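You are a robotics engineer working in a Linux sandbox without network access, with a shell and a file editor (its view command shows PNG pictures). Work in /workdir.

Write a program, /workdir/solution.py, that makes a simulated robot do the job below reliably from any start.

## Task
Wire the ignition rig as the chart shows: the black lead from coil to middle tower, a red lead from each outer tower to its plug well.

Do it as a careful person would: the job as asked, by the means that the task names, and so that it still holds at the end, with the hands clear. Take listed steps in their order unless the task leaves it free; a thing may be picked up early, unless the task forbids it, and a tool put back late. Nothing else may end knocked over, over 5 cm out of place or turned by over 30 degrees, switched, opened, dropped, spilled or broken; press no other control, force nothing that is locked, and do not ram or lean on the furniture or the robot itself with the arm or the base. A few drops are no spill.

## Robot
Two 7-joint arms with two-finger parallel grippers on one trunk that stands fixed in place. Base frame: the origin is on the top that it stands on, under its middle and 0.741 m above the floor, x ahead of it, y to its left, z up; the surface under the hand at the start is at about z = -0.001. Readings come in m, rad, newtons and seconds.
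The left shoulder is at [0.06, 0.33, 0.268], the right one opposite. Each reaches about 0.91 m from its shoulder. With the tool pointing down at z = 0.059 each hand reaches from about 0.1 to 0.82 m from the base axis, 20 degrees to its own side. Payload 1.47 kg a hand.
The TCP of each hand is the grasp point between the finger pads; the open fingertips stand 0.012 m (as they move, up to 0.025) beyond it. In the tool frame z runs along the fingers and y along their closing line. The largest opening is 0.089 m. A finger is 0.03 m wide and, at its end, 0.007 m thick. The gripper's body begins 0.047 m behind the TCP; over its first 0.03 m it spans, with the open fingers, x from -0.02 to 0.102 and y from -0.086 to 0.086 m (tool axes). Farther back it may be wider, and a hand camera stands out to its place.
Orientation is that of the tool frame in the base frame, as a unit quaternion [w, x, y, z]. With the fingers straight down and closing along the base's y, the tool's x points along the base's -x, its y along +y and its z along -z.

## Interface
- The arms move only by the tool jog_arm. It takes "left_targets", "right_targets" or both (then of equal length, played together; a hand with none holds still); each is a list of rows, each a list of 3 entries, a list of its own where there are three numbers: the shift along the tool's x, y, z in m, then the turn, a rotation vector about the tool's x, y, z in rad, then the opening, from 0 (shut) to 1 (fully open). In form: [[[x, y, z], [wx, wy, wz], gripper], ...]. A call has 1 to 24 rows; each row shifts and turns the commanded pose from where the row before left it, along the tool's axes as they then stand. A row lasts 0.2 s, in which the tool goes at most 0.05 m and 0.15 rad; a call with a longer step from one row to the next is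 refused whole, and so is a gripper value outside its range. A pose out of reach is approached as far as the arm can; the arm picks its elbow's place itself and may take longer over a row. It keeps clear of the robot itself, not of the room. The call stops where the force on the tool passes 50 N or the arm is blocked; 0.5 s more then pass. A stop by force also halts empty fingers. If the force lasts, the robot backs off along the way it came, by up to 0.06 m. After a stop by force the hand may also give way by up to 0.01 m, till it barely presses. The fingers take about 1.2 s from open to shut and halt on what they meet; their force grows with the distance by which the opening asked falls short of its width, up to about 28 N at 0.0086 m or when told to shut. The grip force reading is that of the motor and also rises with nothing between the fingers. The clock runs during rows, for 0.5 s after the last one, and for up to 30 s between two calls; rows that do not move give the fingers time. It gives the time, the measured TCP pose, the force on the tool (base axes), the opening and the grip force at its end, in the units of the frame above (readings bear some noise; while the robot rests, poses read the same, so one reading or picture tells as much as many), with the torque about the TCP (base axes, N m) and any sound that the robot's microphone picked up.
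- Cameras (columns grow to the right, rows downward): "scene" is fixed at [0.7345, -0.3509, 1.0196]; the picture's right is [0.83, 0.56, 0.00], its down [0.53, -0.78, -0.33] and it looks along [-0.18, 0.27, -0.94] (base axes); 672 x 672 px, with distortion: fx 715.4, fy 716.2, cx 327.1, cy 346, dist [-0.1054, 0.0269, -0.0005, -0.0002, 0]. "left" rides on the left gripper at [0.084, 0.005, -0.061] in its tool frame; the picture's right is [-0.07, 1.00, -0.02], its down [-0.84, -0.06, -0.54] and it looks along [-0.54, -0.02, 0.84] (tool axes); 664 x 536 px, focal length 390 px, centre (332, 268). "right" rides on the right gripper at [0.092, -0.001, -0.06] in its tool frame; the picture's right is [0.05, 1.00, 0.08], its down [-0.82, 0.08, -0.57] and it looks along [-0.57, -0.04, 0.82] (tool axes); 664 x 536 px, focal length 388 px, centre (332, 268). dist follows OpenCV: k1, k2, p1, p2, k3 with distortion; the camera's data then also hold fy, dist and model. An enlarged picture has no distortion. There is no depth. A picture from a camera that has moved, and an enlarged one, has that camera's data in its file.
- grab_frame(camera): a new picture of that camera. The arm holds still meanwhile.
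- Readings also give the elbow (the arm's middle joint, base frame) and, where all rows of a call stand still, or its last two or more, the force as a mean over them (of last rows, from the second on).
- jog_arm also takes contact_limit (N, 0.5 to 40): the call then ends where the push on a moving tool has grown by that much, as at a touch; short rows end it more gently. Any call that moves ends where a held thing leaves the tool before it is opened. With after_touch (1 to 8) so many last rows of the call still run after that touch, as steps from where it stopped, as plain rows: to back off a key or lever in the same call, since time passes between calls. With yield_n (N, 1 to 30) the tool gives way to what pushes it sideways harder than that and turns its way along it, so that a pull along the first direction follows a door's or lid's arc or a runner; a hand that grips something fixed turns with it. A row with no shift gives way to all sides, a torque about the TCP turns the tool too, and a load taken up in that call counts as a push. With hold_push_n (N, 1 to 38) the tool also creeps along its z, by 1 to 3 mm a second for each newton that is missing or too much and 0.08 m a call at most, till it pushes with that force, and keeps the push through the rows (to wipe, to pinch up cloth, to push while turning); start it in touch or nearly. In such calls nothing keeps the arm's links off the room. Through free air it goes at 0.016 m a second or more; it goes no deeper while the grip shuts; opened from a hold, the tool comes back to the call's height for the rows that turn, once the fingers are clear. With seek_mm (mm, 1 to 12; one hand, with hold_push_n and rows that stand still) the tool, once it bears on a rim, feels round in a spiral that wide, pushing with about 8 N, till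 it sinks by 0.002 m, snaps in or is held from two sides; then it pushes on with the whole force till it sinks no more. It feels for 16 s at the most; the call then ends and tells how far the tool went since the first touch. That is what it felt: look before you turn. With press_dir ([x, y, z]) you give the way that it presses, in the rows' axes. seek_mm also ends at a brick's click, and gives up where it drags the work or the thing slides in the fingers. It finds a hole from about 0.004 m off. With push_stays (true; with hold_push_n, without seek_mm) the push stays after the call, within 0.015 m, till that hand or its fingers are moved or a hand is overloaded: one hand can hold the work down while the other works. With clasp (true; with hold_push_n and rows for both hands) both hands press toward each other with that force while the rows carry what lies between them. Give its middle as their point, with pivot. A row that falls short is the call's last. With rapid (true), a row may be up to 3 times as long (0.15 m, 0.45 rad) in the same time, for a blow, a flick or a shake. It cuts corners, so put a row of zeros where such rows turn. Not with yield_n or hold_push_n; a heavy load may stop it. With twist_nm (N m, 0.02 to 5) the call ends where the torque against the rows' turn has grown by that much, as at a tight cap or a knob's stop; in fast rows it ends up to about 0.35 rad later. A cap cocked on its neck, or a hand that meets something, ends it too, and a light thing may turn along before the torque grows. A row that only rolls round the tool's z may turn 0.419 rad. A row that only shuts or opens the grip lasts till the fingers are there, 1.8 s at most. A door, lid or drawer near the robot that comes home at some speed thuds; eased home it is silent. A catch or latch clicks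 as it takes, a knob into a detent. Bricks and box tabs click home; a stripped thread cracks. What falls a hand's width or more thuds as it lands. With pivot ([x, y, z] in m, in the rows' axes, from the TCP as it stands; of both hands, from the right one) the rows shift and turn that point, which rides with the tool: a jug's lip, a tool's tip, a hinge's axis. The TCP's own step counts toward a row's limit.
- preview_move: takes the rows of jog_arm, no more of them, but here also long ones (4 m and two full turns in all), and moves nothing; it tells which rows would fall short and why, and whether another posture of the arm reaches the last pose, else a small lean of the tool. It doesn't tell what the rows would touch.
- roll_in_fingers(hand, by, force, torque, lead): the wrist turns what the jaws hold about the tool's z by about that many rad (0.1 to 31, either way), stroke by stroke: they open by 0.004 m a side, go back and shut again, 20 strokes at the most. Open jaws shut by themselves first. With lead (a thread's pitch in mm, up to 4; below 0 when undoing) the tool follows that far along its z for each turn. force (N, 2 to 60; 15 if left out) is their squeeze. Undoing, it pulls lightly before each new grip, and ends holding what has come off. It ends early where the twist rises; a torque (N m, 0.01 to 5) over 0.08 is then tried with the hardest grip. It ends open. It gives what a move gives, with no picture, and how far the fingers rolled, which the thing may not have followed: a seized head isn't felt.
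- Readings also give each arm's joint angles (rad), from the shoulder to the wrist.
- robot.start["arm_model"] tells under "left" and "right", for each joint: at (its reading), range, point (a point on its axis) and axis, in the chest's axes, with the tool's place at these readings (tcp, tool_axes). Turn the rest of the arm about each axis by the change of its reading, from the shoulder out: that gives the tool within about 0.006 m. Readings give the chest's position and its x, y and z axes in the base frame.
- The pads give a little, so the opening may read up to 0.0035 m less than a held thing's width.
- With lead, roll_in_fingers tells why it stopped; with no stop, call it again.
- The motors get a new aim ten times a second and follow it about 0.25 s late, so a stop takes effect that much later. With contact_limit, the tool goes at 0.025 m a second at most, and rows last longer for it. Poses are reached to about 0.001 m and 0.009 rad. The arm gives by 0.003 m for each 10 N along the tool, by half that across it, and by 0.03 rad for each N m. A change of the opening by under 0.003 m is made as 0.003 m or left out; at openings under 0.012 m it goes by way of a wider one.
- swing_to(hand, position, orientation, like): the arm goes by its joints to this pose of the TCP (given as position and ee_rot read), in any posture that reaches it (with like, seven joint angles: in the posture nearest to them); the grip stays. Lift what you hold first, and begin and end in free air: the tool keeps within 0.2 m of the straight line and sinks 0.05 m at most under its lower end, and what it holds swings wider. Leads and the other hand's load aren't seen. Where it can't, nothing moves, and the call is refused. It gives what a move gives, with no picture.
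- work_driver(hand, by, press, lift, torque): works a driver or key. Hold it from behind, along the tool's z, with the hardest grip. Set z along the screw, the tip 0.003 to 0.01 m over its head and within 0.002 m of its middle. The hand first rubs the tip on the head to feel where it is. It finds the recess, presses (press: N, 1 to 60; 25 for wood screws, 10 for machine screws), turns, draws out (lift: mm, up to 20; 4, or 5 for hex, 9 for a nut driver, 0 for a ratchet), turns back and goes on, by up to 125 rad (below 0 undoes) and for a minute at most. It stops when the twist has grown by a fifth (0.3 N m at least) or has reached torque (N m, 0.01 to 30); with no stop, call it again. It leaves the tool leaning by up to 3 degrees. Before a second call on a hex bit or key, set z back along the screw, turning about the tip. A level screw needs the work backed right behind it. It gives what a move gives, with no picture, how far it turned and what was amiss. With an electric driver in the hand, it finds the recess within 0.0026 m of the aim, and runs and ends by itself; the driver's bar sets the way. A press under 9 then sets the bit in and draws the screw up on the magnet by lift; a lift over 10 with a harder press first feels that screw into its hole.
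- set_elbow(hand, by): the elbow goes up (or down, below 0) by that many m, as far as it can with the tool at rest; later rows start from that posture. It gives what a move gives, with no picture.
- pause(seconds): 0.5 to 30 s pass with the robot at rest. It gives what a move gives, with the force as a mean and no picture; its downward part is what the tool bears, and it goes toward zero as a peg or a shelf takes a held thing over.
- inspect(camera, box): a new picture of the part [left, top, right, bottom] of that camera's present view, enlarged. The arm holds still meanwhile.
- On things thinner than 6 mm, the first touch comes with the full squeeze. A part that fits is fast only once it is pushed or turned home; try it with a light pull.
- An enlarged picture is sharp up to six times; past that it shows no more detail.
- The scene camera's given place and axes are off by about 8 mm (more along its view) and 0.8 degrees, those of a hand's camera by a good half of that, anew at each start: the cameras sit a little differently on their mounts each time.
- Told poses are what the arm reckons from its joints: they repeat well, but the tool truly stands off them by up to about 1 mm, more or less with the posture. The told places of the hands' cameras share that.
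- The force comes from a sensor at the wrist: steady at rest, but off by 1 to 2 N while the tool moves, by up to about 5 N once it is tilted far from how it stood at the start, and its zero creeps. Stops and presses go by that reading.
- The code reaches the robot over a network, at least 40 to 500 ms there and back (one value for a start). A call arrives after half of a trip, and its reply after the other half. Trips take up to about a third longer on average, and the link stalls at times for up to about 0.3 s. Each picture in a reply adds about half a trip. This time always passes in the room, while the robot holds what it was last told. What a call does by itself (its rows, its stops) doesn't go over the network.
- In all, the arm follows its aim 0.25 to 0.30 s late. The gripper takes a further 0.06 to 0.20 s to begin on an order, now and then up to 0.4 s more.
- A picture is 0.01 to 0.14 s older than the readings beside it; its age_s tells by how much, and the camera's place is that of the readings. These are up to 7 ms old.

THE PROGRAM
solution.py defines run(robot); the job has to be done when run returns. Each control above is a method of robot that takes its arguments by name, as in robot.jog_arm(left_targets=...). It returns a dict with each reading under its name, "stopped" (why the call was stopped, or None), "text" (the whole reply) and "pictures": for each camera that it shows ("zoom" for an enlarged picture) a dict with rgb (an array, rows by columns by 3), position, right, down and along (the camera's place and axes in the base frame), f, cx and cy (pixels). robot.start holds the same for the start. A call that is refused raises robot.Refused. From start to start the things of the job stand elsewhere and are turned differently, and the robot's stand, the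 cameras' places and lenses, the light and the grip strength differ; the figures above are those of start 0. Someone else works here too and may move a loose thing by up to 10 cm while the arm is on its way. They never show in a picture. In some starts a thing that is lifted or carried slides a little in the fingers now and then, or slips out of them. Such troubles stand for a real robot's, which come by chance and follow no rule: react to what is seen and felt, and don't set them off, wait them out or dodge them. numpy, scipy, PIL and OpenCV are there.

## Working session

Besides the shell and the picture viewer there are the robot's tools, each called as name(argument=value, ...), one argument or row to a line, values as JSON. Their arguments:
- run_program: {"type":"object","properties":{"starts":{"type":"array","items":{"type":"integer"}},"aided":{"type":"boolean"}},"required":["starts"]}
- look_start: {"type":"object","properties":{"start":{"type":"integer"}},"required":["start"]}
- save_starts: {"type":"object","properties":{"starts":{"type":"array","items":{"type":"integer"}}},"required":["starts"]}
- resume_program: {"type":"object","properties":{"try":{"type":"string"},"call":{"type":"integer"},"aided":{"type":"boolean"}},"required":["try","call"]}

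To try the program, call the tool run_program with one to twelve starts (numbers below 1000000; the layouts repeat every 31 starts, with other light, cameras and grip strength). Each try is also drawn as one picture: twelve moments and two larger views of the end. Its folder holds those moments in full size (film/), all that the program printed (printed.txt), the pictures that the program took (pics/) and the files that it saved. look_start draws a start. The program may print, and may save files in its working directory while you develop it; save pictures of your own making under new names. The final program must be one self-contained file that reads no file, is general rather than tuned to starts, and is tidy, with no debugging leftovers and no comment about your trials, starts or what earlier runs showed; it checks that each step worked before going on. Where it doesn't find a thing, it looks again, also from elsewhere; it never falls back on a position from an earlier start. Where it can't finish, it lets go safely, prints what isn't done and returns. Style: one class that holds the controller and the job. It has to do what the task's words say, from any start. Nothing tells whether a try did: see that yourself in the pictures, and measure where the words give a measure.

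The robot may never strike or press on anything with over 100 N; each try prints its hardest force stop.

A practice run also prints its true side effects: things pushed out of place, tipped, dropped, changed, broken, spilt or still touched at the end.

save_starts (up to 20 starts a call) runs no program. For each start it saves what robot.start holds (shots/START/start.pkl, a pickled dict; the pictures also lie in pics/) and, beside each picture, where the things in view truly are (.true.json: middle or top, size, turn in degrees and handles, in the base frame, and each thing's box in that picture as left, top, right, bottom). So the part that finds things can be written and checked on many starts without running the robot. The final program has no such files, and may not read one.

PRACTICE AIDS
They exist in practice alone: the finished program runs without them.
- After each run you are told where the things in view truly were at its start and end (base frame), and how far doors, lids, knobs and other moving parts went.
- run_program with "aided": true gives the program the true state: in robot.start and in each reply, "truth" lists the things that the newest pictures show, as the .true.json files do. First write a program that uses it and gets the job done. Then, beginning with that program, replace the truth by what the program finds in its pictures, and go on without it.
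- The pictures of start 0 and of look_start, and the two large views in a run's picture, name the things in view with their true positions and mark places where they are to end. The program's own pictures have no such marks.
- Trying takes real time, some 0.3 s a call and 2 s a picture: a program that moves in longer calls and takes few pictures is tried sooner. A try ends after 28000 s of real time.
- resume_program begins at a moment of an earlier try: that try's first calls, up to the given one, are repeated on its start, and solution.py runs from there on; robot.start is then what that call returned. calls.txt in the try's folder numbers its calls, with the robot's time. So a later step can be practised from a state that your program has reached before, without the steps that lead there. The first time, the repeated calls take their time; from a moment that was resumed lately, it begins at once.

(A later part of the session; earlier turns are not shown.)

```bash
cd /workdir; cat src/70_act.py
```

```text
    # ---------------------------------------------------------------- handling a boot

    def holds_boot(self):
        return 0.0135 < self.reading("grip_width") < 0.0195 and self.opening[self.hand] == SHUT

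    def reach_for(self, choices):
        """Go to the start of a good plan that the arm agrees to follow; give that plan, or None."""
        plans, refused = [], []
        for bearable in (10, 12, 16, 22, 30):
            plans = sorted(plans + [self.plan(choices, refused)], key=lambda plan: plan.cost)
            if plans[0].cost < bearable:
                plan = plans.pop(0)
                if self.travel(plan.ready) and self.can_follow([*zip(plan.places, plan.axes)]):
                    return plan
                refused.append(plan)
        return None

    def face_boot(self, choices):
        """Bring the hand before a boot that a close look bears out; give the plan and that boot."""
        for slack in (0.005, 0.007, 0.010):
            plan = choices and self.reach_for(choices)
            if not plan:
                break
            boot = self.confirm(plan.boot)
            if boot and length([boot.face - plan.boot.face, (boot.axis - plan.boot.axis) / 40]).max() < slack:
                return plan, boot
            self.let_go()
            choices = boot and [(boot, plan.socket)]
        return None, None

    @staticmethod
    def way_clear(boot, place, axes, margin):
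        """The least shift along the closing line that keeps the fingers off what lies round a boot."""
        x, y, z = ((boot.litter + CABLE_RADIUS * UP - place) @ axes).T
        y = y[(abs(x) < FINGER_WIDTH / 2 + margin) & (z < FINGER_CORNER[2] + margin)]
        shift = min(np.linspace(-0.016, 0.016, 17),
                    key=lambda shift: excess(0.0185 + margin, abs(y - shift)).sum() + 0.3 * abs(shift))
        return shift * unit(axes[:, 1] * [1, 1, 0])

    def feel_along(self, points, axes):
        """Go slowly through the points, stopping at a touch; tell whether the last one was reached."""
        self.follow([(point, axes) for point in np.repeat(points, 2, axis=0)], pace=0.005, contact_limit=6)
        return length(self.pose()[0] - points[-1]) < 0.0025

    def straddle(self, place, axes):
        """Bring the open fingers to a pose. If they land on something, a level run-up pushes it off."""
        between = unit(np.cross(axes[:, 1], UP))
        for run_up in (0, 0.04, -0.05, 0.08):
            start = place - run_up * np.sign(between @ axes[:, 2]) * between
            if not run_up or self.clearance(*self.hand_balls(start, axes))[0].min() > 0.001:
                self.follow([(point - 0.02 * axes[:, 2], axes) for point in (place, start)], pace=0.015)
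                if self.feel_along([start, place], axes):
                    return True
                self.opening[self.hand] = OPEN
        return False

    def pick(self, plan, boot):
        """Grip the boot. One that lies too close to something is first pinched and drawn clear."""
        held = turn(turn_between(plan.boot.axis, boot.axis)) @ plan.axes[0] @ plan.grip.axes
        place, axes = self.tool_pose(plan.grip, boot.face, held)
        too_low = excess(0.009, self.height(place + axes @ FINGER_CORNER))
        over = place + too_low * axes[:, 2] / min(axes[2, 2], -0.4)
        self.opening[self.hand] = NARROW if too_low else WIDE
        if not self.straddle(over, axes):
            return False
        for margin in (0.004, 0.008, 0.012):
            shift = self.way_clear(boot, place, axes, margin)
            if too_low and length(shift) > 0.001:
                self.set_grip(SHUT)
                self.feel_along([over + 1.4 * shift + 0.002 * UP, over + shift], axes)
                self.set_grip(NARROW)
            if not too_low or self.feel_along([place + shift], axes):
                self.set_grip(SHUT)
                return self.holds_boot()
            self.set_grip(WIDE)
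            self.set_grip(OPEN)
        return False

    def carry(self, plan):
        poses = [*zip(plan.places, plan.axes)]
        return all(self.follow(part, pace=0.025) and self.holds_boot()
                   for part in (poses[1:6], poses[6:-1]))

    def press(self, grip, goal):
        """Push the held boot down step by step, giving way sideways, and take the load off again.

        Tell whether it clicked, and how high over the socket its face came to stand."""
        (start, axes), rest = self.pose(), self.reading("contact_force")
        shift, aim = (ON_RIM - 0.0015 - (start + axes @ grip.face - goal)[2]) * UP, start
        clicked = False
        for _ in range(26):
            reply = self.jog([(axes.T @ shift / 2, np.zeros(3))] * 2 + [STILL])
            aim = aim + shift
            place, load = self.pose()[0], self.reading("contact_force") - rest
            height = (place + axes @ grip.face - goal)[2]
            clicked |= "snap" in str(reply.get("heard"))
            spare = (SEAT_PUSH if clicked else RIM_PUSH if height > ON_RIM else FULL_PUSH) - load[2]
            if reply["stopped"] or spare < 0 or height < -0.006:
                break
            shift = np.clip(np.r_[load[:2], -spare - 3] / STIFFNESS, [-0.002, -0.002, -0.004], 0.002)
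        if not reply["stopped"]:
            self.jog([(axes.T @ (place - aim) / 3, np.zeros(3))] * 3 + [STILL])
        return clicked, height

    def plug(self, plan):
        """Set the pin in its socket, feeling round for the hole if need be, and press it home."""
        goal, upright = self.socket(plan.socket), self.upright(plan.side)
        misses = jams = 0
        while misses < len(PROBES) and jams < 3 and self.holds_boot():
            grip = self.gauge(plan.grip, plan.boot.colour)
            radius, way = PROBES[misses]
            place, axes = self.tool_pose(grip, goal + radius * level(plan.side + way), upright)
            room = self.clearance(*self.hand_balls(place, axes))[0].min()
            slid_back = (plan.grip.face - grip.face) @ grip.axes[:, 2]
            if grip.body < 0.35 or grip.pin < 0.2 or room < -0.004 or slid_back > 0.007:
                break
            self.follow([(place + rise * UP, axes) for rise in (HOVER - 0.003, PIN_LENGTH + 0.003)], 0.008)
            clicked, height = self.press(grip, goal)
            if clicked:
                return True
            place, axes = self.pose()
            self.follow([(place + (HOVER - height) * UP, axes)], pace=0.005)
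            misses += height > ON_RIM
            jams += not ON_RIM < height < PIN_LENGTH + 0.003
        return False

    def put_back(self, plan):
        """After a failed carry, lay the boot down where it was taken; or get clear of it if it slipped."""
        reached = length(plan.places[:-1] - self.pose()[0]).argmin()
        poses = [*zip(plan.places, plan.axes)][reached:0:-1] + [(plan.places[0] + 0.008 * UP, plan.axes[0])]
        if self.reading("grip_width") > 0.003 and (not reached or self.follow(poses, pace=0.025)):
            self.let_go()
        else:
            self.work_free(plan.boot, plan.ends[reached])

    def way_back(self, lead, end, distance, askew):
        """The clearest short way back along the fingers that turns them toward the lead's other end."""
        (place, axes), count, shares = self.pose(), 400, np.linspace(0, 1, 7)[1:, None]
        spins, drifts = self.random.uniform(-1, 1, (2, count, 1, 3)) * shares
        turned = turn(spins * [0.3, 0.3, 1.2]) @ axes
        places = place + 0.03 * drifts - distance * np.cumsum(turned[..., 2], axis=1) / len(shares)
        postures, misses = self.track(np.tile(self.reading("joint angles"), (count, 1)), places, turned)
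        sideways = (unit(end - places[:, -1]) * turned[:, -1, :, 1]).sum(1)
        cost = (8 * abs(sideways - askew) + 4 * abs(turned[:, -1, 2, 1]) + 300 * misses.max(1)
                + self.strain(postures[:, -1]) + self.hand_crowding(places, turned, lead.tied, 0.015).mean(1)
                + self.crowding(*self.arm_balls(postures[:, -1]), 0.04, lead.tied))
        return [*zip(places[cost.argmin()], turned[cost.argmin()])]

    def venture(self, poses):
        """Go slowly through the poses and tell that nothing held the hand back; else return."""
        start = self.pose()
        self.follow(poses, pace=0.01, contact_limit=4)
        held_back = self.now["stopped"]
        if held_back:
            self.follow([start], pace=0.015)
        return not held_back

    def open_wide(self):
        """Open the fingers as far as there is room for them."""
        for self.opening[self.hand] in np.linspace(FULL_OPENING, OPEN, 9):
            if self.clearance(*self.hand_balls(*self.pose()))[0, ON_FINGERS].min() > 0.005:
                break
        self.jog([STILL])

    def work_free(self, lead, end):
        """Leave a lead that has slipped. Its cable may lie behind the pads, where a finger could hook it."""
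        for askew in (0, 0.5, -0.5, 0):
            for distance in (0, 0.05, 0.07):
                self.open_wide()
                if not self.venture(self.way_back(lead, end, distance, askew)):
                    break
            else:
                if self.venture([self.raised(self.reading("joint angles"), OVER_LOOPS).pose]):
                    break
        self.set_grip(OPEN)

    def let_go(self, aside=0.0):
        """Open the fingers and draw the hand back along them, then aside from the rig's length."""
        self.set_grip(OPEN)
        place, axes = self.pose()
        back = 0.005 * UP - STAND_OFF * axes[:, 2]
        aside = aside * np.sign(self.to_rig(place + 3 * back)[1]) * self.rig_axes[:, 1]
        self.follow([(place + back, axes), (place + 1.7 * back + aside, axes)], pace=0.018)
```

```bash
cd /workdir; cat src/80_job.py
```

```text
    # ---------------------------------------------------------------- the job

    def plug_one_end(self, colour, *ends):
        """Make one attempt at the next end of a lead; tell whether it clicked."""
        tied = next((name for name in ends if name in self.plugged), None)
        names = [name for name in ends if name != tied][:2 if colour == "black" else 1]
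        boots = self.seek_ends(colour, tied)
        plan, boot = self.face_boot([*itertools.product(boots, names)])
        if not plan:
            return False
        if not self.pick(plan, boot):
            self.let_go()
            return False
        if not (self.carry(plan) and self.plug(plan)):
            self.put_back(plan)
            return False
        self.let_go(aside=0.06)
        self.plugged[plan.socket] = colour
        other = self.seated(tied) if tied else Record(face=plan.ends[-1], axis=-UP)
        self.arches[tied or plan.socket] = self.arch(self.seated(plan.socket), other)
        return True

    def open_leads(self):
        return [lead for lead in self.wiring if not set(lead[1:]) <= set(self.plugged)]

    def wire(self):
        failures = 0
        for _ in range(40):
            self.take_stock()
            if not self.open_leads():
                return
            failures = 0 if self.plug_one_end(*self.open_leads()[0]) else failures + 1
            if failures == 7:
                break
        raise RuntimeError("too many attempts failed")

    def wire_with_chart_aside(self):
        """A chart that stands over the leads is moved away for the work, and then put back."""
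        home = self.stand
        try:
            self.stand_chart(self.from_rig(CHART_ASIDE), bearing(self.rig_axes[:, 0]))
            self.find_rig()
            self.wire()
        finally:
            self.stand_chart(*home)

    def work(self):
        """Do the job, or as much of it as can be done, and end with the hands clear."""
        try:
            self.find_rig()
            if self.to_rig(self.chart)[:, 1].min() < BOARD[1, 1]:
                self.wire_with_chart_aside()
            else:
                self.wire()
            print("Wired:", ", ".join(f"{first} to {second}" for _, first, second in self.wiring))
        except (RuntimeError, self.robot.Refused) as trouble:
            leads = ["the {} lead from {} to {}".format(*lead) for lead in self.open_leads()]
            rest = "putting the chart back" if self.wiring else "the wiring"
            print(f"Not done: {', '.join(leads) or rest} ({trouble}).")
            if self.opening[self.hand] == SHUT:
                self.let_go()
        self.park()


def run(robot):
    IgnitionJob(robot).work()
```

```bash
cd /workdir; cat src/20_camera.py src/40_boots.py
```

```text
    # ---------------------------------------------------------------- cameras

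    @staticmethod
    def as_view(picture):
        axes = np.column_stack([picture["right"], picture["down"], picture["along"]])
        return Record(rgb=np.asarray(picture["rgb"]), origin=np.array(picture["position"], float),
                      axes=Rotation.from_matrix(axes).as_matrix(), bend=picture.get("dist"),
                      focal=np.array([picture["f"], picture.get("fy") or picture["f"]]),
                      centre=np.array([picture["cx"], picture["cy"]]) - 0.5)

    @staticmethod
    def corrected(view, error):
        """The view with its camera shifted and turned, in the camera's own axes."""
        return Record(**{**vars(view), "origin": view.origin + view.axes @ error[:3],
                         "axes": view.axes @ turn(error[3:])})

    @staticmethod
    def project(view, points):
        """Pixels and depths of points; what lies far outside the view lands off the picture."""
        local = (points - view.origin) @ view.axes
        depth = np.maximum(local[..., 2], 1e-4)
        flat = np.clip(local[..., :2] / depth[..., None], -1.5, 1.5)
        if view.bend is not None:
            square = (flat ** 2).sum(-1, keepdims=True)
            flat = flat * (1 + view.bend[0] * square + view.bend[1] * square ** 2)
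        return view.centre + view.focal * flat, depth

    @staticmethod
    def rays(view, pixels):
        """Directions through pixels of a view without distortion, scaled to a depth of one."""
        flat = (pixels - view.centre) / view.focal
        return np.concatenate([flat, np.ones_like(flat[..., :1])], -1) @ view.axes.T

    @staticmethod
    def in_picture(view, pixels, margin=0):
        size = np.array(view.rgb.shape[1::-1]) - 1
        return ((pixels >= margin) & (pixels <= size - margin)).all(-1)

    @staticmethod
    def sample(image, pixels):
        """Interpolated values of an image at pixels of any batch shape; zero outside it."""
        flat = pixels.reshape(-1, 2).astype(np.float32)
        grid = np.vstack([flat, np.zeros((1024 - len(flat) % 1024, 2), np.float32)])
        values = cv2.remap(image, grid.reshape(-1, 1024, 2), None, cv2.INTER_LINEAR)
        return values.reshape(len(grid), -1)[:len(flat)].reshape(pixels.shape[:-1] + image.shape[2:])

    def picture(self, around=None, span=0.1):
        """A view from the hand; with around, one enlarged to about that span round that point."""
        if around is None:
            picture = self.call("grab_frame", camera=self.hand)["pictures"][self.hand]
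        else:
            (place, axes), (lens, lens_axes) = self.pose(), self.mount[self.hand]
            whole = self.as_view(self.robot.start["pictures"][self.hand])
            whole.origin, whole.axes = place + axes @ lens, axes @ lens_axes
            pixel, depth = self.project(whole, around)
            size = np.array(whole.rgb.shape[1::-1])
            half = size / 2 * np.clip(span * whole.focal[1] / depth / size[1], 1 / 6, 1)
            pixel = np.clip(pixel, half, size - half)
            box = np.r_[pixel - half, pixel + half].round().astype(int).tolist()
            picture = self.call("inspect", camera=self.hand, box=box)["pictures"]["zoom"]
        return self.corrected(self.as_view(picture), self.mount_error.get(self.hand, np.zeros(6)))

    def past_fingers(self, view):
        """A map of a fresh view: zero where a finger may show in it, one elsewhere."""
        clear, (place, axes) = np.ones(view.rgb.shape[:2], np.float32), self.pose()
        for side in (-1, 1):
            finger = (FINGER + [0, self.reading("grip_width") / 2, 0]) * [1, side, 1]
            corners = self.project(view, place + finger @ axes.T)[0]
            cv2.fillConvexPoly(clear, cv2.convexHull(np.int32(corners)), 0)
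        return clear

    def look(self, target, eye, wide=np.zeros(3)):
        """A view of a point from as near to the eye as the arm gets, its rows along wide; or None."""
        lens, lens_axes = self.mount[self.hand]
        _, below, ahead = (abs(FINGER_CORNER) - lens) @ lens_axes
        over_fingers = turn([min(below / ahead - 0.3, -0.12), 0, 0])
        above_shoulder = self.forward(self.reading("joint angles")[None])[2][0, 0] + [0.3, 0, 0.2]
        places, axes, extra = [], [], []
        for share, roll in itertools.product((0, 0.2, 0.4, 0.7), np.arange(12) * np.pi / 6):
            origin = eye + share * (above_shoulder - eye)
            camera = turn(turn_between(-UP, unit(target - origin))) @ np.diag([1.0, -1.0, -1.0])
            tool = camera @ turn(roll * UP) @ over_fingers @ lens_axes.T
            places.append(origin - tool @ lens)
            axes.append(tool)
            extra.append(20 * length(origin - eye) + 1 + tool[2, 2] - 3 * abs(tool[:, 1] @ wide))
        for _ in range(2):
            joints = self.best_posture(np.array(places), np.array(axes), np.array(extra))
            if joints is not None and self.travel(joints):
                return self.picture()
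        return None

    # ---------------------------------------------------------------- finding boots

    def take_grey(self, view):
        board = self.from_rig([*itertools.product(np.linspace(-0.3, 0.3, 60), (-0.072, 0.08, 0.11), [0])])
        pixels = self.project(view, board)[0]
        self.grey[self.hand] = np.median(self.sample(view.rgb, pixels[self.in_picture(view, pixels)]), 0)

    def add_tints(self, view):
        """Give a fresh view its maps of how red, black and brassy it is, and where it can see."""
        view.smooth = cv2.GaussianBlur(np.float32(view.rgb * (160 / self.grey[self.hand])), (0, 0), 0.7)
        r, g, b = cv2.split(np.log(view.smooth + 10))
        red = r - g - 0.6 * excess(g, b)
        black = np.log(190) - np.max([r, g, b], axis=0) - 2 * excess(abs(r - b), 0.12)
        brass = g - b - excess(r - g, 0.5)
        view.tints = np.float32(np.dstack([red, black, brass, self.past_fingers(view)])).clip(0)
        return view

    def open_views(self, views, point):
        """The views that show a point, with neither the rig nor a finger in the way."""
        steps = np.arange(0.016, 0.16, 0.008)[:, None]
        return [view for view in views if self.sample(view.tints, self.project(view, point)[0])[3] > 0.99
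                and self.rig_distance(point + steps * unit(view.origin - point)).min() > 0]

    @staticmethod
    def outline(view, face, axis):
        """Points on a boot's outline as seen in a view, their outward directions and weights."""
        toward = unit(view.origin - face)
        side = unit(np.cross(axis, toward))
        facing = np.sum(axis * toward, axis=-1, keepdims=True)
        frame = np.stack([axis, side, -np.sign(facing) * np.cross(side, axis)], axis=-2)
        broadside = np.sqrt(excess(1, facing ** 2))
        covered = ON_PIN & (OUTLINE[:, 0] * broadside < -facing * BARREL_RADIUS)
        covered |= AT_PIN_FOOT & (OUTLINE[:, 2] * facing > 0)
        weight = ~covered * np.clip(2.5 * broadside - 0.7, 0.05, 1)
        return face[..., None, :] + OUTLINE[:, :3] @ frame, OUTLINE[:, 3:5] @ frame[..., :2, :], weight

    def likeness(self, views, colour, faces, axes, gap):
        """How well boots in these poses stand out in the views: their bodies, and their pins."""
        sums = weights = 0
        for view in views:
            points, outward, weight = self.outline(view, faces, axes)
            inner, outer = (self.sample(view.tints, self.project(view, points + way * gap * outward)[0])
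                            for way in (-1, 1))
            step = inner - outer
            step = np.where(ON_PIN, step[..., 2] / 0.35, step[..., COLOURS.index(colour)] / 0.5)
            weight = weight * (inner[..., 3] * outer[..., 3] > 0.99)
            sums += weight * np.tanh(step)
            weights += weight
        return np.array([sums[:, part].sum(1) / (weights[:, part].sum(1) + 3) for part in (~ON_PIN, ON_PIN)])

    def match_boot(self, views, colour, faces, axes, gaps=(0.003, 0.0025, 0.002, 0.0015, 0.0015)):
        """The best of these poses, bettered by drawing new ones round the best few."""
        for gap in gaps:
            body, pin = self.likeness(views, colour, faces, axes, gap)
            best = np.argsort(-2 * body - pin)[:12]
            boot = Record(colour=colour, face=faces[best[0]], axis=axes[best[0]],
                          body=body[best[0]], pin=pin[best[0]], tied=None, crook=np.inf, urgency=0)
            elite = np.hstack([faces, axes])[best]
            drawn = elite[0] + self.random.normal(0, 0.3, (200, len(best))) @ (elite - elite.mean(0))
            drawn[0] = elite[0]
            faces, axes = drawn[:, :3], unit(drawn[:, 3:])
        return boot

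    def find_edges(self, view, colour, face, axis, reach):
        """For each point of the outline the nearest strong edge, and a weighted normal to it."""
        points, outward, weight = self.outline(view, face, axis)
        pixels, depth = self.project(view, points)
        normals = unit(self.project(view, points + 0.001 * outward)[0] - pixels)
        span = max(reach * view.focal[0] / depth.mean(), 2.0)
        offsets = np.linspace(-1, 1, 41)
        lines = pixels[:, None] + span * offsets[:, None] * normals[:, None]
        inner, outer = (lines + way * max(0.8, span / 8) * normals[:, None] for way in (-1, 1))
        step = self.sample(view.tints, inner) - self.sample(view.tints, outer)
        step = np.where(ON_PIN[:, None], step[..., 2], step[..., COLOURS.index(colour)])
        strength = length(self.sample(view.smooth, inner) - self.sample(view.smooth, outer))
        strength *= (1 - 0.4 * offsets ** 2) * np.clip(0.4 + 20 * step, 0.2, 1)
        peak = excess(strength, 0.7 * strength.max(1, keepdims=True)) + 1e-9
        peak *= abs(offsets - offsets[strength.argmax(1), None]) < 0.4
        edges = (peak[..., None] * lines).sum(1) / peak.sum(1, keepdims=True)
        clear = self.sample(view.tints, lines)[..., 3].min(1) > 0.99
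        weight = weight * clear * np.tanh(strength.max(1) / 12) * np.where(AT_PIN_TIP, 0.2, 0.5)
        return edges, normals / (0.2 * span), weight

    @staticmethod
    def posed(boot, change):
        return boot.face + change[..., :3], unit(boot.axis + change[..., 3:])

    def refine_boot(self, views, boot, freedom, guess=0.0, reaches=(0.002, 0.001, 0.0005, 0.0003)):
        """Fit the outline to the edges. Each row of freedom is a likely shift and tilt of the boot."""
        def residuals(x):
            parts = [x]
            for view, (edges, normals, weight) in zip(views, found):
                pixels = self.project(view, self.outline(view, *self.posed(boot, x @ freedom))[0])[0]
                off = ((pixels - edges) * normals).sum(1)
                parts.append(weight * off / np.sqrt(1 + off ** 2 / 4))
            return np.concatenate(parts)

        x = guess + np.zeros(len(freedom))
        face, axis = self.posed(boot, x @ freedom)
        for reach in reaches:
            found = [self.find_edges(view, boot.colour, face, axis, reach) for view in views]
            x = least_squares(residuals, x, method="lm", ftol=1e-4).x
            face, axis = self.posed(boot, x @ freedom)
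        body, pin = self.likeness(views, boot.colour, face[None], axis[None], 0.0015)[:, 0]
        return Record(**{**vars(boot), "face": face, "axis": axis, "body": body, "pin": pin})

    def thick_spots(self, views, colour):
        """Places off the rig where the views agree on something of a barrel's colour and girth."""
        cells = np.mgrid[-0.48:0.48:0.004, -0.28:0.40:0.004, 0.0005:0.19:0.004].reshape(3, -1).T
        cells, girths = self.from_rig(cells), np.array([3, 4, 5, 6, 8, 10, 13])
        votes = seen = 0
        for view in views:
            tint = view.tints[..., COLOURS.index(colour)]
            cores = np.array([cv2.dilate(cv2.erode(tint, disc(girth)), disc(girth // 3))
                              - cv2.morphologyEx(tint, cv2.MORPH_OPEN, disc(3 * girth)) for girth in girths])
            pixels, depth = self.project(view, cells)
            clear = self.sample(view.tints[..., 3], pixels) > 0.99
            col, row = (pixels * clear[:, None]).round().astype(int).T
            scale = np.searchsorted(girths[1:], 0.0058 * view.focal[0] / depth)
            votes += clear * np.clip(cores[scale, row, col] / 0.5, 0, 1)
            seen += clear
        score = votes / np.maximum(seen + 0.5, 2.5)
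        cells, score = cells[score > 0.4], score[score > 0.4]
        score *= self.rig_distance(cells) > 0.005
        spots = []
        while len(spots) < 30 and score.any():
            spots.append(cells[score.argmax()])
            score *= length(cells - spots[-1]) > 0.016
        return spots

    def find_boots(self, views, colour):
        """The boots of a colour that are in no socket, the plainest first."""
        axes = np.repeat(all_round(250), 4, axis=0)
        ahead = np.tile([0.006, 0.012, 0.018, 0.024], 250)[:, None]
        found, boots = [], []
        for spot in self.thick_spots(views, colour):
            open_views = self.open_views(views, spot)
            if len(open_views) > 1:
                faces = spot + ahead * axes + self.random.normal(0, 0.001, axes.shape)
                boot = self.match_boot(open_views, colour, faces, axes)
                if boot.body > 0.35:
                    found.append(self.refine_boot(open_views, boot, ANY_WAY))
        for boot in sorted(found, key=lambda boot: -2 * boot.body - boot.pin):
            middle = self.middle(boot)
            to_others = np.reshape([self.middle(other) - middle for other in boots], (-1, 3))
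            seen_alone = sum((length(np.cross(unit(view.origin - middle), to_others)) > 0.012).all()
                             for view in self.open_views(views, middle))
            if boot.body > 0.3 and seen_alone > 1 and self.rig_distance(middle) > 0.004:
                boots.append(boot)
        return boots

    @staticmethod
    def is_plain(boot):
        return boot.pin > 0.15 and 2 * boot.body + boot.pin > 1.5

    @staticmethod
    def middle(boot):
        return boot.face - BARREL_LENGTH / 2 * boot.axis

    def gauge(self, grip, colour):
        """Measure how the boot sits between the fingers."""
        place, axes = self.pose()
        held = axes @ grip.axes
        meant = Record(colour=colour, face=place + axes @ grip.face, axis=held[:, 2])
        view = self.add_tints(self.picture(meant.face - 0.008 * meant.axis, 0.075))
        view.tints[..., 3] = 1
        freedom = np.hstack([IN_FINGERS[:, :3] @ held.T, IN_FINGERS[:, 3:] @ held.T])
        guess = np.zeros(len(freedom))
        for gap, spread in ((0.0015, 1.0), (0.0006, 0.4), (0.0003, 0.2)):
            drawn = self.random.normal(guess, spread, (1500, len(guess)))
            likeness = self.likeness([view], colour, *self.posed(meant, drawn @ freedom), gap)
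            guess = drawn[(70 * likeness.sum(0) - length(drawn) ** 2).argmax()]
        boot = self.refine_boot([view], meant, freedom, guess, (0.0007, 0.0004, 0.0003))
        tilted = turn(turn_between(meant.axis, boot.axis)) @ held
        return Record(face=axes.T @ (boot.face - place), axes=axes.T @ tilted, body=boot.body, pin=boot.pin)
```

```bash
cd /workdir; cat src/50_leads.py src/30_rig.py
```

```text
    # ---------------------------------------------------------------- telling the leads apart

    def survey(self, eyes, target=None):
        """Add views from these places in the rig's frame: of a point there, or of the whole board."""
        for x, y, z in self.random.normal(eyes, 0.008):
            aim = (0.3 * x, 0.05 + 0.2 * y, 0.08) if target is None else target
            view = self.look(self.from_rig(aim), self.from_rig((x, y, z)), self.rig_axes[:, 0])
            if view:
                self.views.append(self.add_tints(view))

    def look_round(self, boot):
        target = self.to_rig(boot.face)
        sides = bearing(boot.axis @ self.rig_axes) + np.arange(4) * np.pi / 2
        self.survey(target + 0.22 * (level(sides) + UP), target)

    def shows(self, boot):
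        return any(self.likeness([view], boot.colour, boot.face[None], boot.axis[None], 0.002)[0, 0] > 0.22
                   for view in self.views)

    def take_stock(self):
        """Look the board over afresh: the rig may have moved, and a boot may have come out."""
        self.views = []
        self.survey(SURVEYS[0])
        if len(self.views) < 3:
            self.survey(SURVEYS[1])
        if len(self.views) < 3:
            raise RuntimeError("the hand's camera could not be brought over the board")
        self.follow_rig()
        for name in list(self.plugged):
            if not self.shows(self.seated(name)):
                self.look_round(self.seated(name))
            if not self.shows(self.seated(name)):
                del self.plugged[name]
                self.arches.pop(name, None)

    def seek_ends(self, colour, tied):
        """Look for the boots that may be plugged next, from more places if there is doubt."""
        for eyes in ([], SURVEYS[1]):
            self.survey(eyes)
            ends, sure = self.free_ends(self.find_boots(self.views, colour), colour, tied)
            if ends and not self.is_plain(ends[0]):
                self.look_round(ends[0])
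                ends, sure = self.free_ends(self.find_boots(self.views, colour), colour, tied)
            if sure:
                break
        return ends

    def seated(self, name):
        return Record(colour=self.plugged[name], face=self.socket(name), axis=-UP)

    @staticmethod
    def arch(first, second):
        """Points along the bow in which a cable stands between two boots."""
        t = np.linspace(0, 1, 36)[:, None]
        handle = np.linspace(0.02, 0.4, 40)[:, None, None]
        a, b = (boot.face - BOOT_LENGTH * boot.axis for boot in (first, second))
        bows = (a + (b - a) * t ** 2 * (3 - 2 * t)
                - 3 * handle * t * (1 - t) * ((1 - t) * first.axis + t * second.axis))
        return bows[abs(length(np.diff(bows, axis=1)).sum(1) - CABLE_LENGTH[first.colour]).argmin()]

    def trace(self, first, last):
        """Follow the cable from one boot to another through the views: how well it shows, and its path."""
        start, goal = (boot.face - BOOT_LENGTH * boot.axis for boot in (first, last))
        step, channel = CABLE_LENGTH[first.colour] / 52, COLOURS.index(first.colour)
        maps = [(cv2.GaussianBlur(view.tints[..., channel].clip(0.3, 0.8), (0, 0), 1.5) - 0.65)
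                * view.tints[..., 3] for view in self.views]
        paths, ways, scores = start[None, None], -first.axis[None], np.zeros(1)
        for left in step * np.arange(52)[::-1]:
            parents = np.repeat(np.arange(len(paths)), 3000 // len(paths))
            bends = np.cross(self.random.normal(0, 0.17, (len(parents), 3)), ways[parents])
            ways = unit(ways[parents] + bends)
            points = paths[parents, -1] + step * ways
            seen = [self.sample(tint, self.project(view, points)[0]) for view, tint in zip(self.views, maps)]
            scores = scores[parents] + 5 * np.mean(seen, axis=0) - 2 * length(bends) ** 2
            straight = min(0.3 * left, 0.03)
            short = excess(length(goal - points - straight * (last.axis + ways)), left - 2 * straight)
            order = np.argsort(250 * short - scores)
            cells = np.round(points[order] / 0.003) @ [1, 1e3, 1e6]
            kept = order[np.sort(np.unique(cells, return_index=True)[1])[:300]]
            paths = np.hstack([paths[parents[kept]], points[kept, None]])
            ways, scores = ways[kept], scores[kept]
        return scores[0] - 250 * short[kept[0]], paths[0]

    @staticmethod
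    def pair_up(boots, span):
        """Give each boot its likeliest other end, and note how crooked that lead would lie."""
        def crook(pair):
            a, b = pair
            line = a.face - b.face
            return abs(length(line) - span) / 0.1 + length(a.axis - unit(line)) + length(b.axis + unit(line))

        for boot in boots:
            boot.other_end, boot.crook = boot.face - span * unit(boot.axis * [1, 1, 0]), np.inf
        for a, b in sorted(itertools.combinations(boots, 2), key=crook):
            if a.crook == b.crook == np.inf:
                a.other_end, b.other_end = b.face, a.face
                a.crook = b.crook = crook((a, b))

    def free_ends(self, boots, colour, tied):
        """The free end of the lead in socket tied, else those of the loose leads; and if that is sure."""
        count = (2 if colour == "black" else 8) - list(self.plugged.values()).count(colour)
        plain = [boot for boot in boots if self.is_plain(boot)][:count]
        self.pair_up(plain or boots, CABLE_LENGTH[colour] + 2 * BOOT_LENGTH - 0.007)
        if not tied:
            self.loose = np.reshape([boot.face for boot in plain], (-1, 3))
            for boot in plain:  # a lead that lies astray is taken first, so that the rest can be told apart
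                in_socket = min(length(boot.face - self.socket(name)) for name in SOCKETS) < PIN_LENGTH
                boot.urgency = 4 * (boot.crook > 0.9) + 12 * in_socket
            return plain or boots[:1], len(plain) == count
        best, ends = 30.0 if len(plain) == count else 55.0, []
        for boot in boots:
            score, path = self.trace(boot, self.seated(tied))
            moved = self.cloud_distance(self.loose, boot.face[None], 0.01)[0]
            score += 8 * (2 * boot.body + boot.pin) + 20 * min(boot.crook, 1.5) + 1000 * moved
            if score > best:
                best, ends, self.arches[tied] = score, [boot], path
                boot.tied, boot.other_end = tied, self.socket(tied)
                boot.others = np.array([other.face - back * other.axis for other in plain if other is not boot
                                        for back in np.linspace(0, BARREL_LENGTH, 5)])
        return ends, any(self.is_plain(end) and (len(plain) == count or end.axis[2] < -0.3) for end in ends)

    def lies_flat(self, boot):
        return 0.003 < self.to_rig(self.middle(boot))[2] < BARREL_RADIUS + 0.003 and abs(boot.axis[2]) < 0.12

    def confirm(self, boot):
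        """The boot as a close look shows it, with the leads that lie round it; None if it is gone.

        Only its depth along the line of sight is still taken from the survey."""
        def matched(views, around, freedom, **options):
            poses = self.posed(around, self.random.normal(size=(900, 6)) @ freedom)
            return self.match_boot(views, boot.colour, *poses, **options)

        def as_deep_as(other):
            face, axis = self.posed(seen, np.r_[other.face - seen.face, other.axis - seen.axis] @ in_depth)
            return Record(**{**vars(boot), "face": face, "axis": axis})

        view = self.add_tints(self.picture(self.middle(boot), 0.11))
        seen = matched([view], boot, 0.6 * ANY_WAY)
        if 2 * seen.body + seen.pin < 1.0:
            return None
        sight = unit(seen.face - view.origin)
        in_depth = np.kron(np.eye(2), np.outer(sight, sight))
        views = [view] + self.open_views(self.views, self.middle(boot))
        near = matched(views, as_deep_as(boot), ANY_WAY @ in_depth, gaps=(0.002,))
        near, freedom = as_deep_as(self.refine_boot(views, near, ANY_WAY)), ANY_WAY - ANY_WAY @ in_depth
        if self.lies_flat(boot) or self.lies_flat(near):
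            near.face += sight * (BARREL_RADIUS - self.to_rig(near.face)[2]) / sight[2]
            near.axis, freedom = unit(near.axis * [1, 1, 0]), ANY_WAY[[0, 1, 3, 4]]
        near = self.refine_boot([view], near, freedom)
        near.litter = self.litter(view, near)
        return near

    def litter(self, view, boot):
        """Points round a boot where the rig stands, or a view shows a red lead lying on the board."""
        floor = self.middle(boot) + np.mgrid[-0.05:0.05:0.002, -0.05:0.05:0.002, 0:1].reshape(3, -1).T
        floor[:, 2] = self.rig_origin[2] + 1.5 * CABLE_RADIUS
        beside = abs((floor - view.origin) @ unit(np.cross(boot.axis, boot.face - view.origin))) > 0.011
        red = self.sample(view.tints, self.project(view, floor)[0])[:, 0] > 0.5
        return floor[beside & red | (self.rig_distance(floor) < 0)]

    # ---------------------------------------------------------------- finding the rig

    def spot_rig(self, views):
        """Place the rig roughly, where a red disc lies on a blue plate in the views laid flat."""
        cell = 0.005
        x, y = np.meshgrid(np.arange(0, 1.1, cell), np.arange(-0.8, 0.8, cell))
        plate_plane, cap_plane = (np.dstack([x, y, np.full_like(x, z)]) for z in (0.012, 0.075))
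        blue = red = 0
        for view in views:
            r, g, b = cv2.split(np.log(cv2.GaussianBlur(np.float32(view.rgb), (0, 0), 1.2) + 8))
            blue += self.sample(np.clip((b - r - 0.05) / 0.5, 0, 1), self.project(view, plate_plane)[0])
            red += self.sample(np.clip((r - g - abs(g - b) / 2 - 0.2) / 0.4, 0, 1),
                               self.project(view, cap_plane)[0])

        def contrast(image, inside, outside):
            kernel = np.float32(inside / inside.sum() - outside / outside.sum())
            return np.maximum(cv2.filter2D(image, -1, kernel, borderType=cv2.BORDER_CONSTANT), 0)

        around = np.dstack(np.meshgrid(*[np.arange(-70, 71) * cell] * 2, [0.0]))
        from_cap, cap_x = length(around), SOCKETS["middle"][0]
        cap = contrast(red, from_cap < 0.044, (from_cap > 0.055) & (from_cap < 0.075))
        best = -1.0
        for yaw in np.radians(np.arange(0, 360, 2)):
            along, across, _ = np.moveaxis(around @ turn(yaw * UP) + [cap_x, 0, 0], -1, 0)
            plate, cover = (np.maximum(abs(along - a) - half_x, abs(across) - half_y)
                            for a, half_x, half_y, _ in RIG_BOXES)
            score = cap * contrast(blue, (plate < 0) & (cover > 0) & (from_cap > 0.047),
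                                   (plate > 0) & (plate < 0.03)) ** 2
            if score.max() > best:
                best, self.rig_axes = score.max(), turn(yaw * UP)
                middle = np.array([x.flat[score.argmax()], y.flat[score.argmax()], 0.0])
                self.rig_origin = middle - cap_x * self.rig_axes[:, 0]

    def find_holes(self, view, wells):
        """Pixels of what looks like a plug well's dark hole, or like a tower's bright rim."""
        cell, half = 0.0004, 18
        x, y = np.meshgrid(np.arange(-0.26, 0.26, cell), np.arange(-0.09, 0.09, cell))
        plane = self.from_rig(np.dstack([x, y, np.full_like(x, SOCKETS["1" if wells else "A"][2])]))
        pixels = np.float32(self.project(view, plane)[0])
        flat = cv2.GaussianBlur(self.sample(np.float32(view.rgb[..., 1]), pixels), (0, 0), 0.8)
        radius = np.hypot(*np.mgrid[-half:half + 1, -half:half + 1]) * cell
        pattern = (radius > 0.0037) & (wells | (radius < 0.0047))
        match = cv2.matchTemplate(flat, cv2.GaussianBlur(np.float32(pattern), (0, 0), 1.3),
                                  cv2.TM_CCOEFF_NORMED)
        match = np.pad(match, half)
        holes = []
        for row, col in np.argwhere((match > 0.5) & (match == cv2.dilate(match, np.ones((25, 25))))):
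            weight = np.maximum(match[row - 2:row + 3, col - 2:col + 3] - 0.85 * match[row, col], 0)
            holes.append(np.tensordot(weight, pixels[row - 2:row + 3, col - 2:col + 3]) / weight.sum())
        holes = np.reshape(holes, (-1, 2))
        return holes[self.in_picture(view, holes, 12)]

    def match_sockets(self, view):
        """Name the holes in a view by fitting the rig's whole pattern to them."""
        steps = np.arange(-0.04, 0.041, 0.004)
        trials = np.array([*itertools.product(steps, steps, steps[4:-4:2], np.arange(-0.1, 0.101, 0.02))])
        points = np.array([*SOCKETS.values()]) @ turn(trials[:, 3:] * UP) + trials[:, None, :3]
        pixels, depth = self.project(view, self.from_rig(points))
        holes = {wells: self.find_holes(view, wells) for wells in (False, True)}
        gaps = np.stack([self.cloud_distance(holes[name.isdigit()], pixels[:, k], 100.0)
                         for k, name in enumerate(SOCKETS)], 1) * depth / view.focal[0]
        best = (np.minimum(gaps, 0.006) ** 2).sum(1).argmin()
        return {name: min(holes[name.isdigit()], key=lambda hole: length(hole - pixels[best, k]))
                for k, name in enumerate(SOCKETS) if gaps[best, k] < 0.0045}

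    def calibrate(self):
        """Fit the rig's place and the hand camera's seat to the sockets, seen from five sides."""
        self.mount_error.pop(self.hand, None)
        sightings = []

        def residuals(x):
            return np.concatenate([x[4:] * np.repeat([100, 60], 3)] + [
                self.project(self.corrected(view, x[4:]), x[:3] + turn(x[3] * UP) @ SOCKETS[name])[0]
                - pixel for view, name, pixel in sightings])

        for eye in [(0, 0, 0.30), (0.14, 0, 0.22), (0, 0.15, 0.21), (-0.15, 0, 0.21), (0, -0.15, 0.21)]:
            target = self.from_rig((0.02, 0.0, 0.08))
            view = self.look(target, target + eye)
            found = self.match_sockets(view) if view else {}
            if len(found) >= 6:
                sightings += [(view, name, pixel) for name, pixel in found.items()]
                guess = np.r_[self.rig_origin, bearing(self.rig_axes[:, 0]), np.zeros(6)]
                fit = least_squares(residuals, guess, loss="soft_l1", x_scale=0.01)
                self.rig_origin, self.rig_axes = fit.x[:3], turn(fit.x[3] * UP)
                if self.hand not in self.grey:
                    self.take_grey(view)
        if len(sightings) < 24 or np.median(np.abs(fit.fun)) > 1.0:
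            return False
        self.mount_error[self.hand] = fit.x[4:]
        return True

    def find_rig(self):
        """Find the rig and take the arm on its side for the work; the other one is parked."""
        views = [self.as_view(picture) for picture in self.robot.start["pictures"].values()]
        for reach in (0.45, 0.6, 0.3):
            self.spot_rig(views)
            self.hand = "left" if self.rig_origin[1] < 0 else "right"
            self.change_hands()
            self.set_grip(OPEN)
            if (self.wiring or self.read_chart()) and self.calibrate():
                return
            self.park()
            views = []
            for self.hand, side in zip(HANDS, (0.25, -0.25)):
                views.append(self.look(np.array([reach + 0.1, side, 0.0]), np.array([reach, side, 0.5])))
                self.park()
            views.append(self.as_view(self.call("grab_frame", camera="scene")["pictures"]["scene"]))
            views = [view for view in views if view]
        raise RuntimeError("the rig was not found" if self.wiring else "the chart could not be read")

    def plate_contrast(self, poses, gap):
        """For poses (x, y, z, yaw) of the rig: how much bluer and darker it is inside the plate's rim."""
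        _, half_x, half_y, top = RIG_BOXES[0]
        outward = np.repeat(level(np.arange(4) * np.pi / 2), 40, axis=0)
        along = np.cross(UP, outward) * np.tile(np.linspace(-0.9, 0.9, 40), 4)[:, None]
        rim, contrast = (outward + along) * [half_x, half_y, 0], 0
        for view, way in itertools.product(self.views, (-1, 1)):
            is_far = ((self.to_rig(view.origin) - rim) * outward).sum(1, keepdims=True) < 0
            points = (rim + top * is_far * UP + way * gap * outward) @ turn(-poses[:, 3:] * UP)
            r, _, b = self.sample(view.smooth, self.project(view, points + poses[:, None, :3])[0]).T + 10
            contrast += way * np.mean([-np.clip(b / r, 1.08, 1.4), np.clip(r / 400, 0.15, 0.4)], axis=1)
        return contrast

    def follow_rig(self):
        """Take the rig's frame along if its plate clearly fits the survey better elsewhere."""
        best = known = np.r_[self.rig_origin, bearing(self.rig_axes[:, 0])]
        for reach, count in [(0.11, 4000), (0.03, 800), (0.012, 400), (0.005, 400), (0.002, 400)]:
            trials = best + reach * self.random.uniform(-1, 1, (count, 4)) * [1, 1, 0, 3]
            trials[0] = best
            best = trials[self.plate_contrast(trials, min(reach / 2, 0.012)).sum(0).argmax()]
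        before, after = self.plate_contrast(np.array([known, best]), 0.003).T
        if (after > 1.2 * before).all() and length((best - known) * [1, 1, 0, 0.2]) > 0.005:
            self.rig_origin, self.rig_axes = best[:3], turn(best[3] * UP)
```

```bash
cd /workdir; cat src/35_chart.py; ls dev; cat dev/mk.py dev/run_slips.py
```

```text
    # ---------------------------------------------------------------- the chart

    @staticmethod
    def on_chart(marks, middle, yaw):
        """Where marks on the sheet are, for one or many places of its disc and turns of its stand."""
        return marks @ SHEET_AXES @ turn(np.multiply.outer(-yaw, UP)) + middle[..., None, :]

    def spot_chart(self, view):
        """Tell whether the chart's print fits a view, and if so note where it stands."""
        green = cv2.GaussianBlur(np.log(np.float32(view.rgb[..., 1]) + 20), (0, 0), 1.5)
        ink = cv2.morphologyEx(green, cv2.MORPH_BLACKHAT, np.ones((121, 121)))
        ink = np.dstack([ink, self.past_fingers(view)])
        low, high = [0, 0, 0.13, -4], [*green.shape[::-1], 0.16, 4]  # the disc's pixel and height; yaw
        trials = self.random.uniform(low, high, (80000, 4))
        for spread, kept in [(8, 400), (5, 100), (3, 30), (2, 10), (1, 8), (0.6, 6), (0.3, 6), (0, 1)]:
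            marks = self.random.uniform(*SHEET, (150 + 2000000 // len(trials), 2))
            wanted = sum(dark * (length(excess(abs(marks - (u, v)), (half_u, half_v))) <= radius)
                         for u, v, half_u, half_v, radius, dark in CHART_PRINT)
            rays = self.rays(view, trials[:, :2])
            middles = view.origin + rays * (trials[:, 2:3] - view.origin[2]) / np.minimum(rays[:, 2:], -0.2)
            match = []
            for batch in np.array_split(np.arange(len(trials)), 20):
                points = self.on_chart(marks, middles[batch], trials[batch, 3])
                seen, clear = np.moveaxis(self.sample(ink, self.project(view, points)[0]), -1, 0)
                seen -= np.average(seen, 1, clear + 1e-6)[:, None]
                match += [*unit(seen * clear) @ unit(wanted - wanted.mean())]
            trials = np.repeat(trials[np.argsort(match)[-kept:]], 30, axis=0)
            trials = self.random.normal(trials, spread * np.array([1, 1, 0.002, 0.015])).clip(low, high)
        if max(match) < 0.56:
            return False
        self.stand = middles[np.argmax(match)], trials[0, 3]
        sheet = self.on_chart(np.array([*itertools.product(*np.linspace(*SHEET, 14).T)]), *self.stand)
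        self.chart = np.linspace(sheet, sheet * [1, 1, 0], 6).reshape(-1, 3)
        return True

    def match_figures(self, view):
        """How like each figure in the chart's red line is to each well's number in its drawing."""
        def patch(mark, cell):
            points = self.on_chart(mark + cell * np.mgrid[-36:37, -34:35].T, *self.stand)
            return self.sample(np.float32(view.rgb[..., 1]), self.project(view, points)[0])

        def cropped(image):
            ink = cv2.GaussianBlur(excess(0.7 * np.median(image), image), (0, 0), 10)
            col, row = cv2.minMaxLoc(ink[17:-17, 12:-12])[3]
            return image[row:row + 35, col:col + 25]

        numbers = [cropped(patch(mark, 0.00062)) for mark in WELL_NUMBERS]
        return np.array([[cv2.matchTemplate(patch(mark, 0.0005), number, cv2.TM_CCOEFF_NORMED).max()
                          for number in numbers] for mark in RED_FIGURES])

    def chart_views(self):
        """Seek the chart from one side after another; give a close view each time that it is found."""
        around = self.from_rig((0.0, 0.38, 0.1))
        for yaw in np.radians([0, -90, 90, -20, 20, 180, -45, 45, 0]) + bearing(self.rig_axes[:, 0]):
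            ahead = level(yaw + np.pi / 2)
            view = self.look(around + 0.15 * ahead, around - 0.3 * ahead + 0.4 * UP, level(yaw))
            if view and self.spot_chart(view):
                middle = self.on_chart(np.array(WELL_NUMBERS + RED_FIGURES), *self.stand)[2:].mean(0)
                wide = level(self.stand[1])
                view = self.look(middle, middle + 0.32 * (UP + np.cross(wide, UP)), wide)
                if view and self.spot_chart(view):
                    yield view

    def read_chart(self):
        """Read which well belongs to each outer tower; tell whether that worked."""
        for view in self.chart_views():
            match = self.match_figures(view)
            if len(set(match.argmax(1))) == 4 and match.max(1).min() > 0.6:
                wells = dict(zip("ABCD", map(str, match.argmax(1) + 1)))
                # The far side comes first. Loops then hem A in, so its lead begins at the well.
                reds = [("D", wells["D"]), (wells["A"], "A"), ("B", wells["B"]), ("C", wells["C"])]
                self.wiring = [("black", "coil", "middle")] + [("red", *ends) for ends in reds]
                return True
        return False

    def carry_chart(self, middle, yaw):
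        """Pinch the chart's top edge, lift it off what it stands on, and set it down as given."""
        over, hold = self.on_chart(CHART_HOLD, *self.stand)
        goal = self.on_chart(CHART_HOLD, np.r_[middle[:2], self.stand[0][2]], yaw)[1]
        side = np.pi * ((self.shoulder() - hold) @ level(self.stand[1]) > 0)
        slanted = turn(turn_between(UP, SHEET_AXES[1])) @ self.upright(side) @ turn([0, 0.8, 0])
        first, last = turn(np.outer([self.stand[1], yaw], UP)) @ slanted
        self.set_grip(2 * WIDE)
        joints = self.best_posture((over + 0.05 * UP)[None], first[None])
        if joints is None or not self.travel(joints):
            return
        if self.follow([(over, first)]) and self.feel_along([hold], first):
            self.set_grip(SHUT)
            self.follow([(hold + 0.03 * UP, first), (goal + 0.03 * UP, last)], pace=0.012)
            place, axes = self.pose()
            self.feel_along([place - 0.055 * UP], axes)
            self.set_grip(2 * WIDE)
        place, axes = self.pose()
        self.follow([(place - 0.05 * axes[:, 2] + 0.03 * UP, axes)], pace=0.018)

    def stand_chart(self, middle, yaw):
        """Have the spare hand bring the chart to this stand, and see that it is there."""
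        for _ in range(4):
            if not any(self.chart_views()):
                break
            if length((self.stand[0] - middle)[:2]) < 0.025 and abs(wrapped(self.stand[1] - yaw)) < 0.2:
                return
            self.change_hands()
            self.carry_chart(middle, yaw)
            self.change_hands()
        raise RuntimeError("the chart could not be moved")

ba0.py
ba1.py
base.py
coarse.py
common.py
dry.py
ed.py
emu.py
eps.py
gdata.py
handm.py
harness.py
landings.py
last.py
mk.py
mkcache.py
odd.sh
off.py
peek.py
peek2.py
peek3.py
peek4.py
pics.py
prof.py
replay.py
rooms.py
run_calib.py
run_chart.py
run_far.py
run_first.py
run_full.py
run_ins.py
run_pick.py
run_picks.py
run_rel.py
run_slips.py
run_swings.py
say.sh
show.py
surveys.py
t2.py
t_309.py
t_309b.py
t_326.py
t_330.py
t_alpha.py
t_blue.py
t_cc.py
t_depth.py
t_flat.py
t_follow.py
t_land.py
t_land2.py
t_snag.py
t_spot.py
t_spot2.py
t_sweep.py
t_swings.py
t_swings2.py
t_swings3.py
t_tip.py
tags.py
tboots.py
tbr.py
tchart.py
tconf.py
tends.py
tfollow.py
tg2.py
tg3.py
tg4.py
tg5.py
tgauge.py
tplan.py
tplan2.py
tplate.py
tseat.py
tshove.py
ttint.py
ttrace.py
two.sh
vbr.py
vconf.py
vtrace.py
"""mk.py script [run call]: build solution.py, optionally with the state of an earlier run at a call"""
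import sys,glob,pickle,base64,zlib,numpy as np
out=''.join(open(f).read() for f in sorted(glob.glob('/workdir/src/*.py')))+open('/workdir/dev/harness.py').read()
if len(sys.argv)>2:
    run,call=sys.argv[2],int(sys.argv[3])
    L=[l for l in pickle.load(open(f'/workdir/runs/{run}/log.pkl','rb')) if l['call']<=call]
    st=pickle.load(open(f'/workdir/runs/{run}/start.pkl','rb'))
    pics={k:{**p,'rgb':np.zeros_like(p['rgb'])} for k,p in st['pictures'].items()}
    plans=[l['plan'] for l in L if 'plan' in l]
    out+='\nSAVED=%r\n'%base64.b64encode(zlib.compress(pickle.dumps((L[-1]['state'],pics,plans[-1] if plans else None,call))))
    out+='''
def restore(cls,robot):
    import base64,zlib
    state,pics,plan,call=pickle.loads(zlib.decompress(base64.b64decode(SAVED)))
    robot.start['pictures']=pics
    j=cls(robot); vars(j).update(pickle.loads(state)); j.ncall=call
    return j,plan
'''
out+=open('/workdir/dev/'+sys.argv[1]).read()
open('/workdir/solution.py','w').write(out)
class Slips(Dev):
    """practice only: lets go of the boot once in most carries"""
    def carry(self,plan):
        if not hasattr(self,'done'): self.done=set(); self.dice=np.random.default_rng(int(abs(self.rig_origin[0])*1e6))
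        key=len(self.plugged)
        if key in self.done or self.dice.random()>.6: self.done.add(key); return super().carry(plan)
        self.done.add(key); poses=[*zip(plan.places,plan.axes)]; k=self.dice.integers(4,len(poses))
        if self.follow(poses[1:k],pace=.025):
            self.set_grip(.02); self.set_grip(SHUT)
        self.say('SLIP at',k,plan.socket,self.reading('grip_width'))
        if self.holds_boot(): return self.follow(poses[k-1:-1],pace=.025) and self.holds_boot()
        return False
def run(robot):
    j=Slips(robot)
    try: j.work()
    finally: j.dump()
```

```bash
cd /workdir; cat src/*.py > solution.py; python -c "import ast;ast.parse(open('solution.py').read())"; awk 'length>110' solution.py; rm -rf view/src_053; cp -r src view/src_053; python -c "print([ (n,n%31) for n in range(338,352)])"; python -m pyflakes solution.py 2>/dev/null; wc -l solution.py
```

```text
[(338, 28), (339, 29), (340, 30), (341, 0), (342, 1), (343, 2), (344, 3), (345, 4), (346, 5), (347, 6), (348, 7), (349, 8), (350, 9), (351, 10)]
1539 solution.py
```

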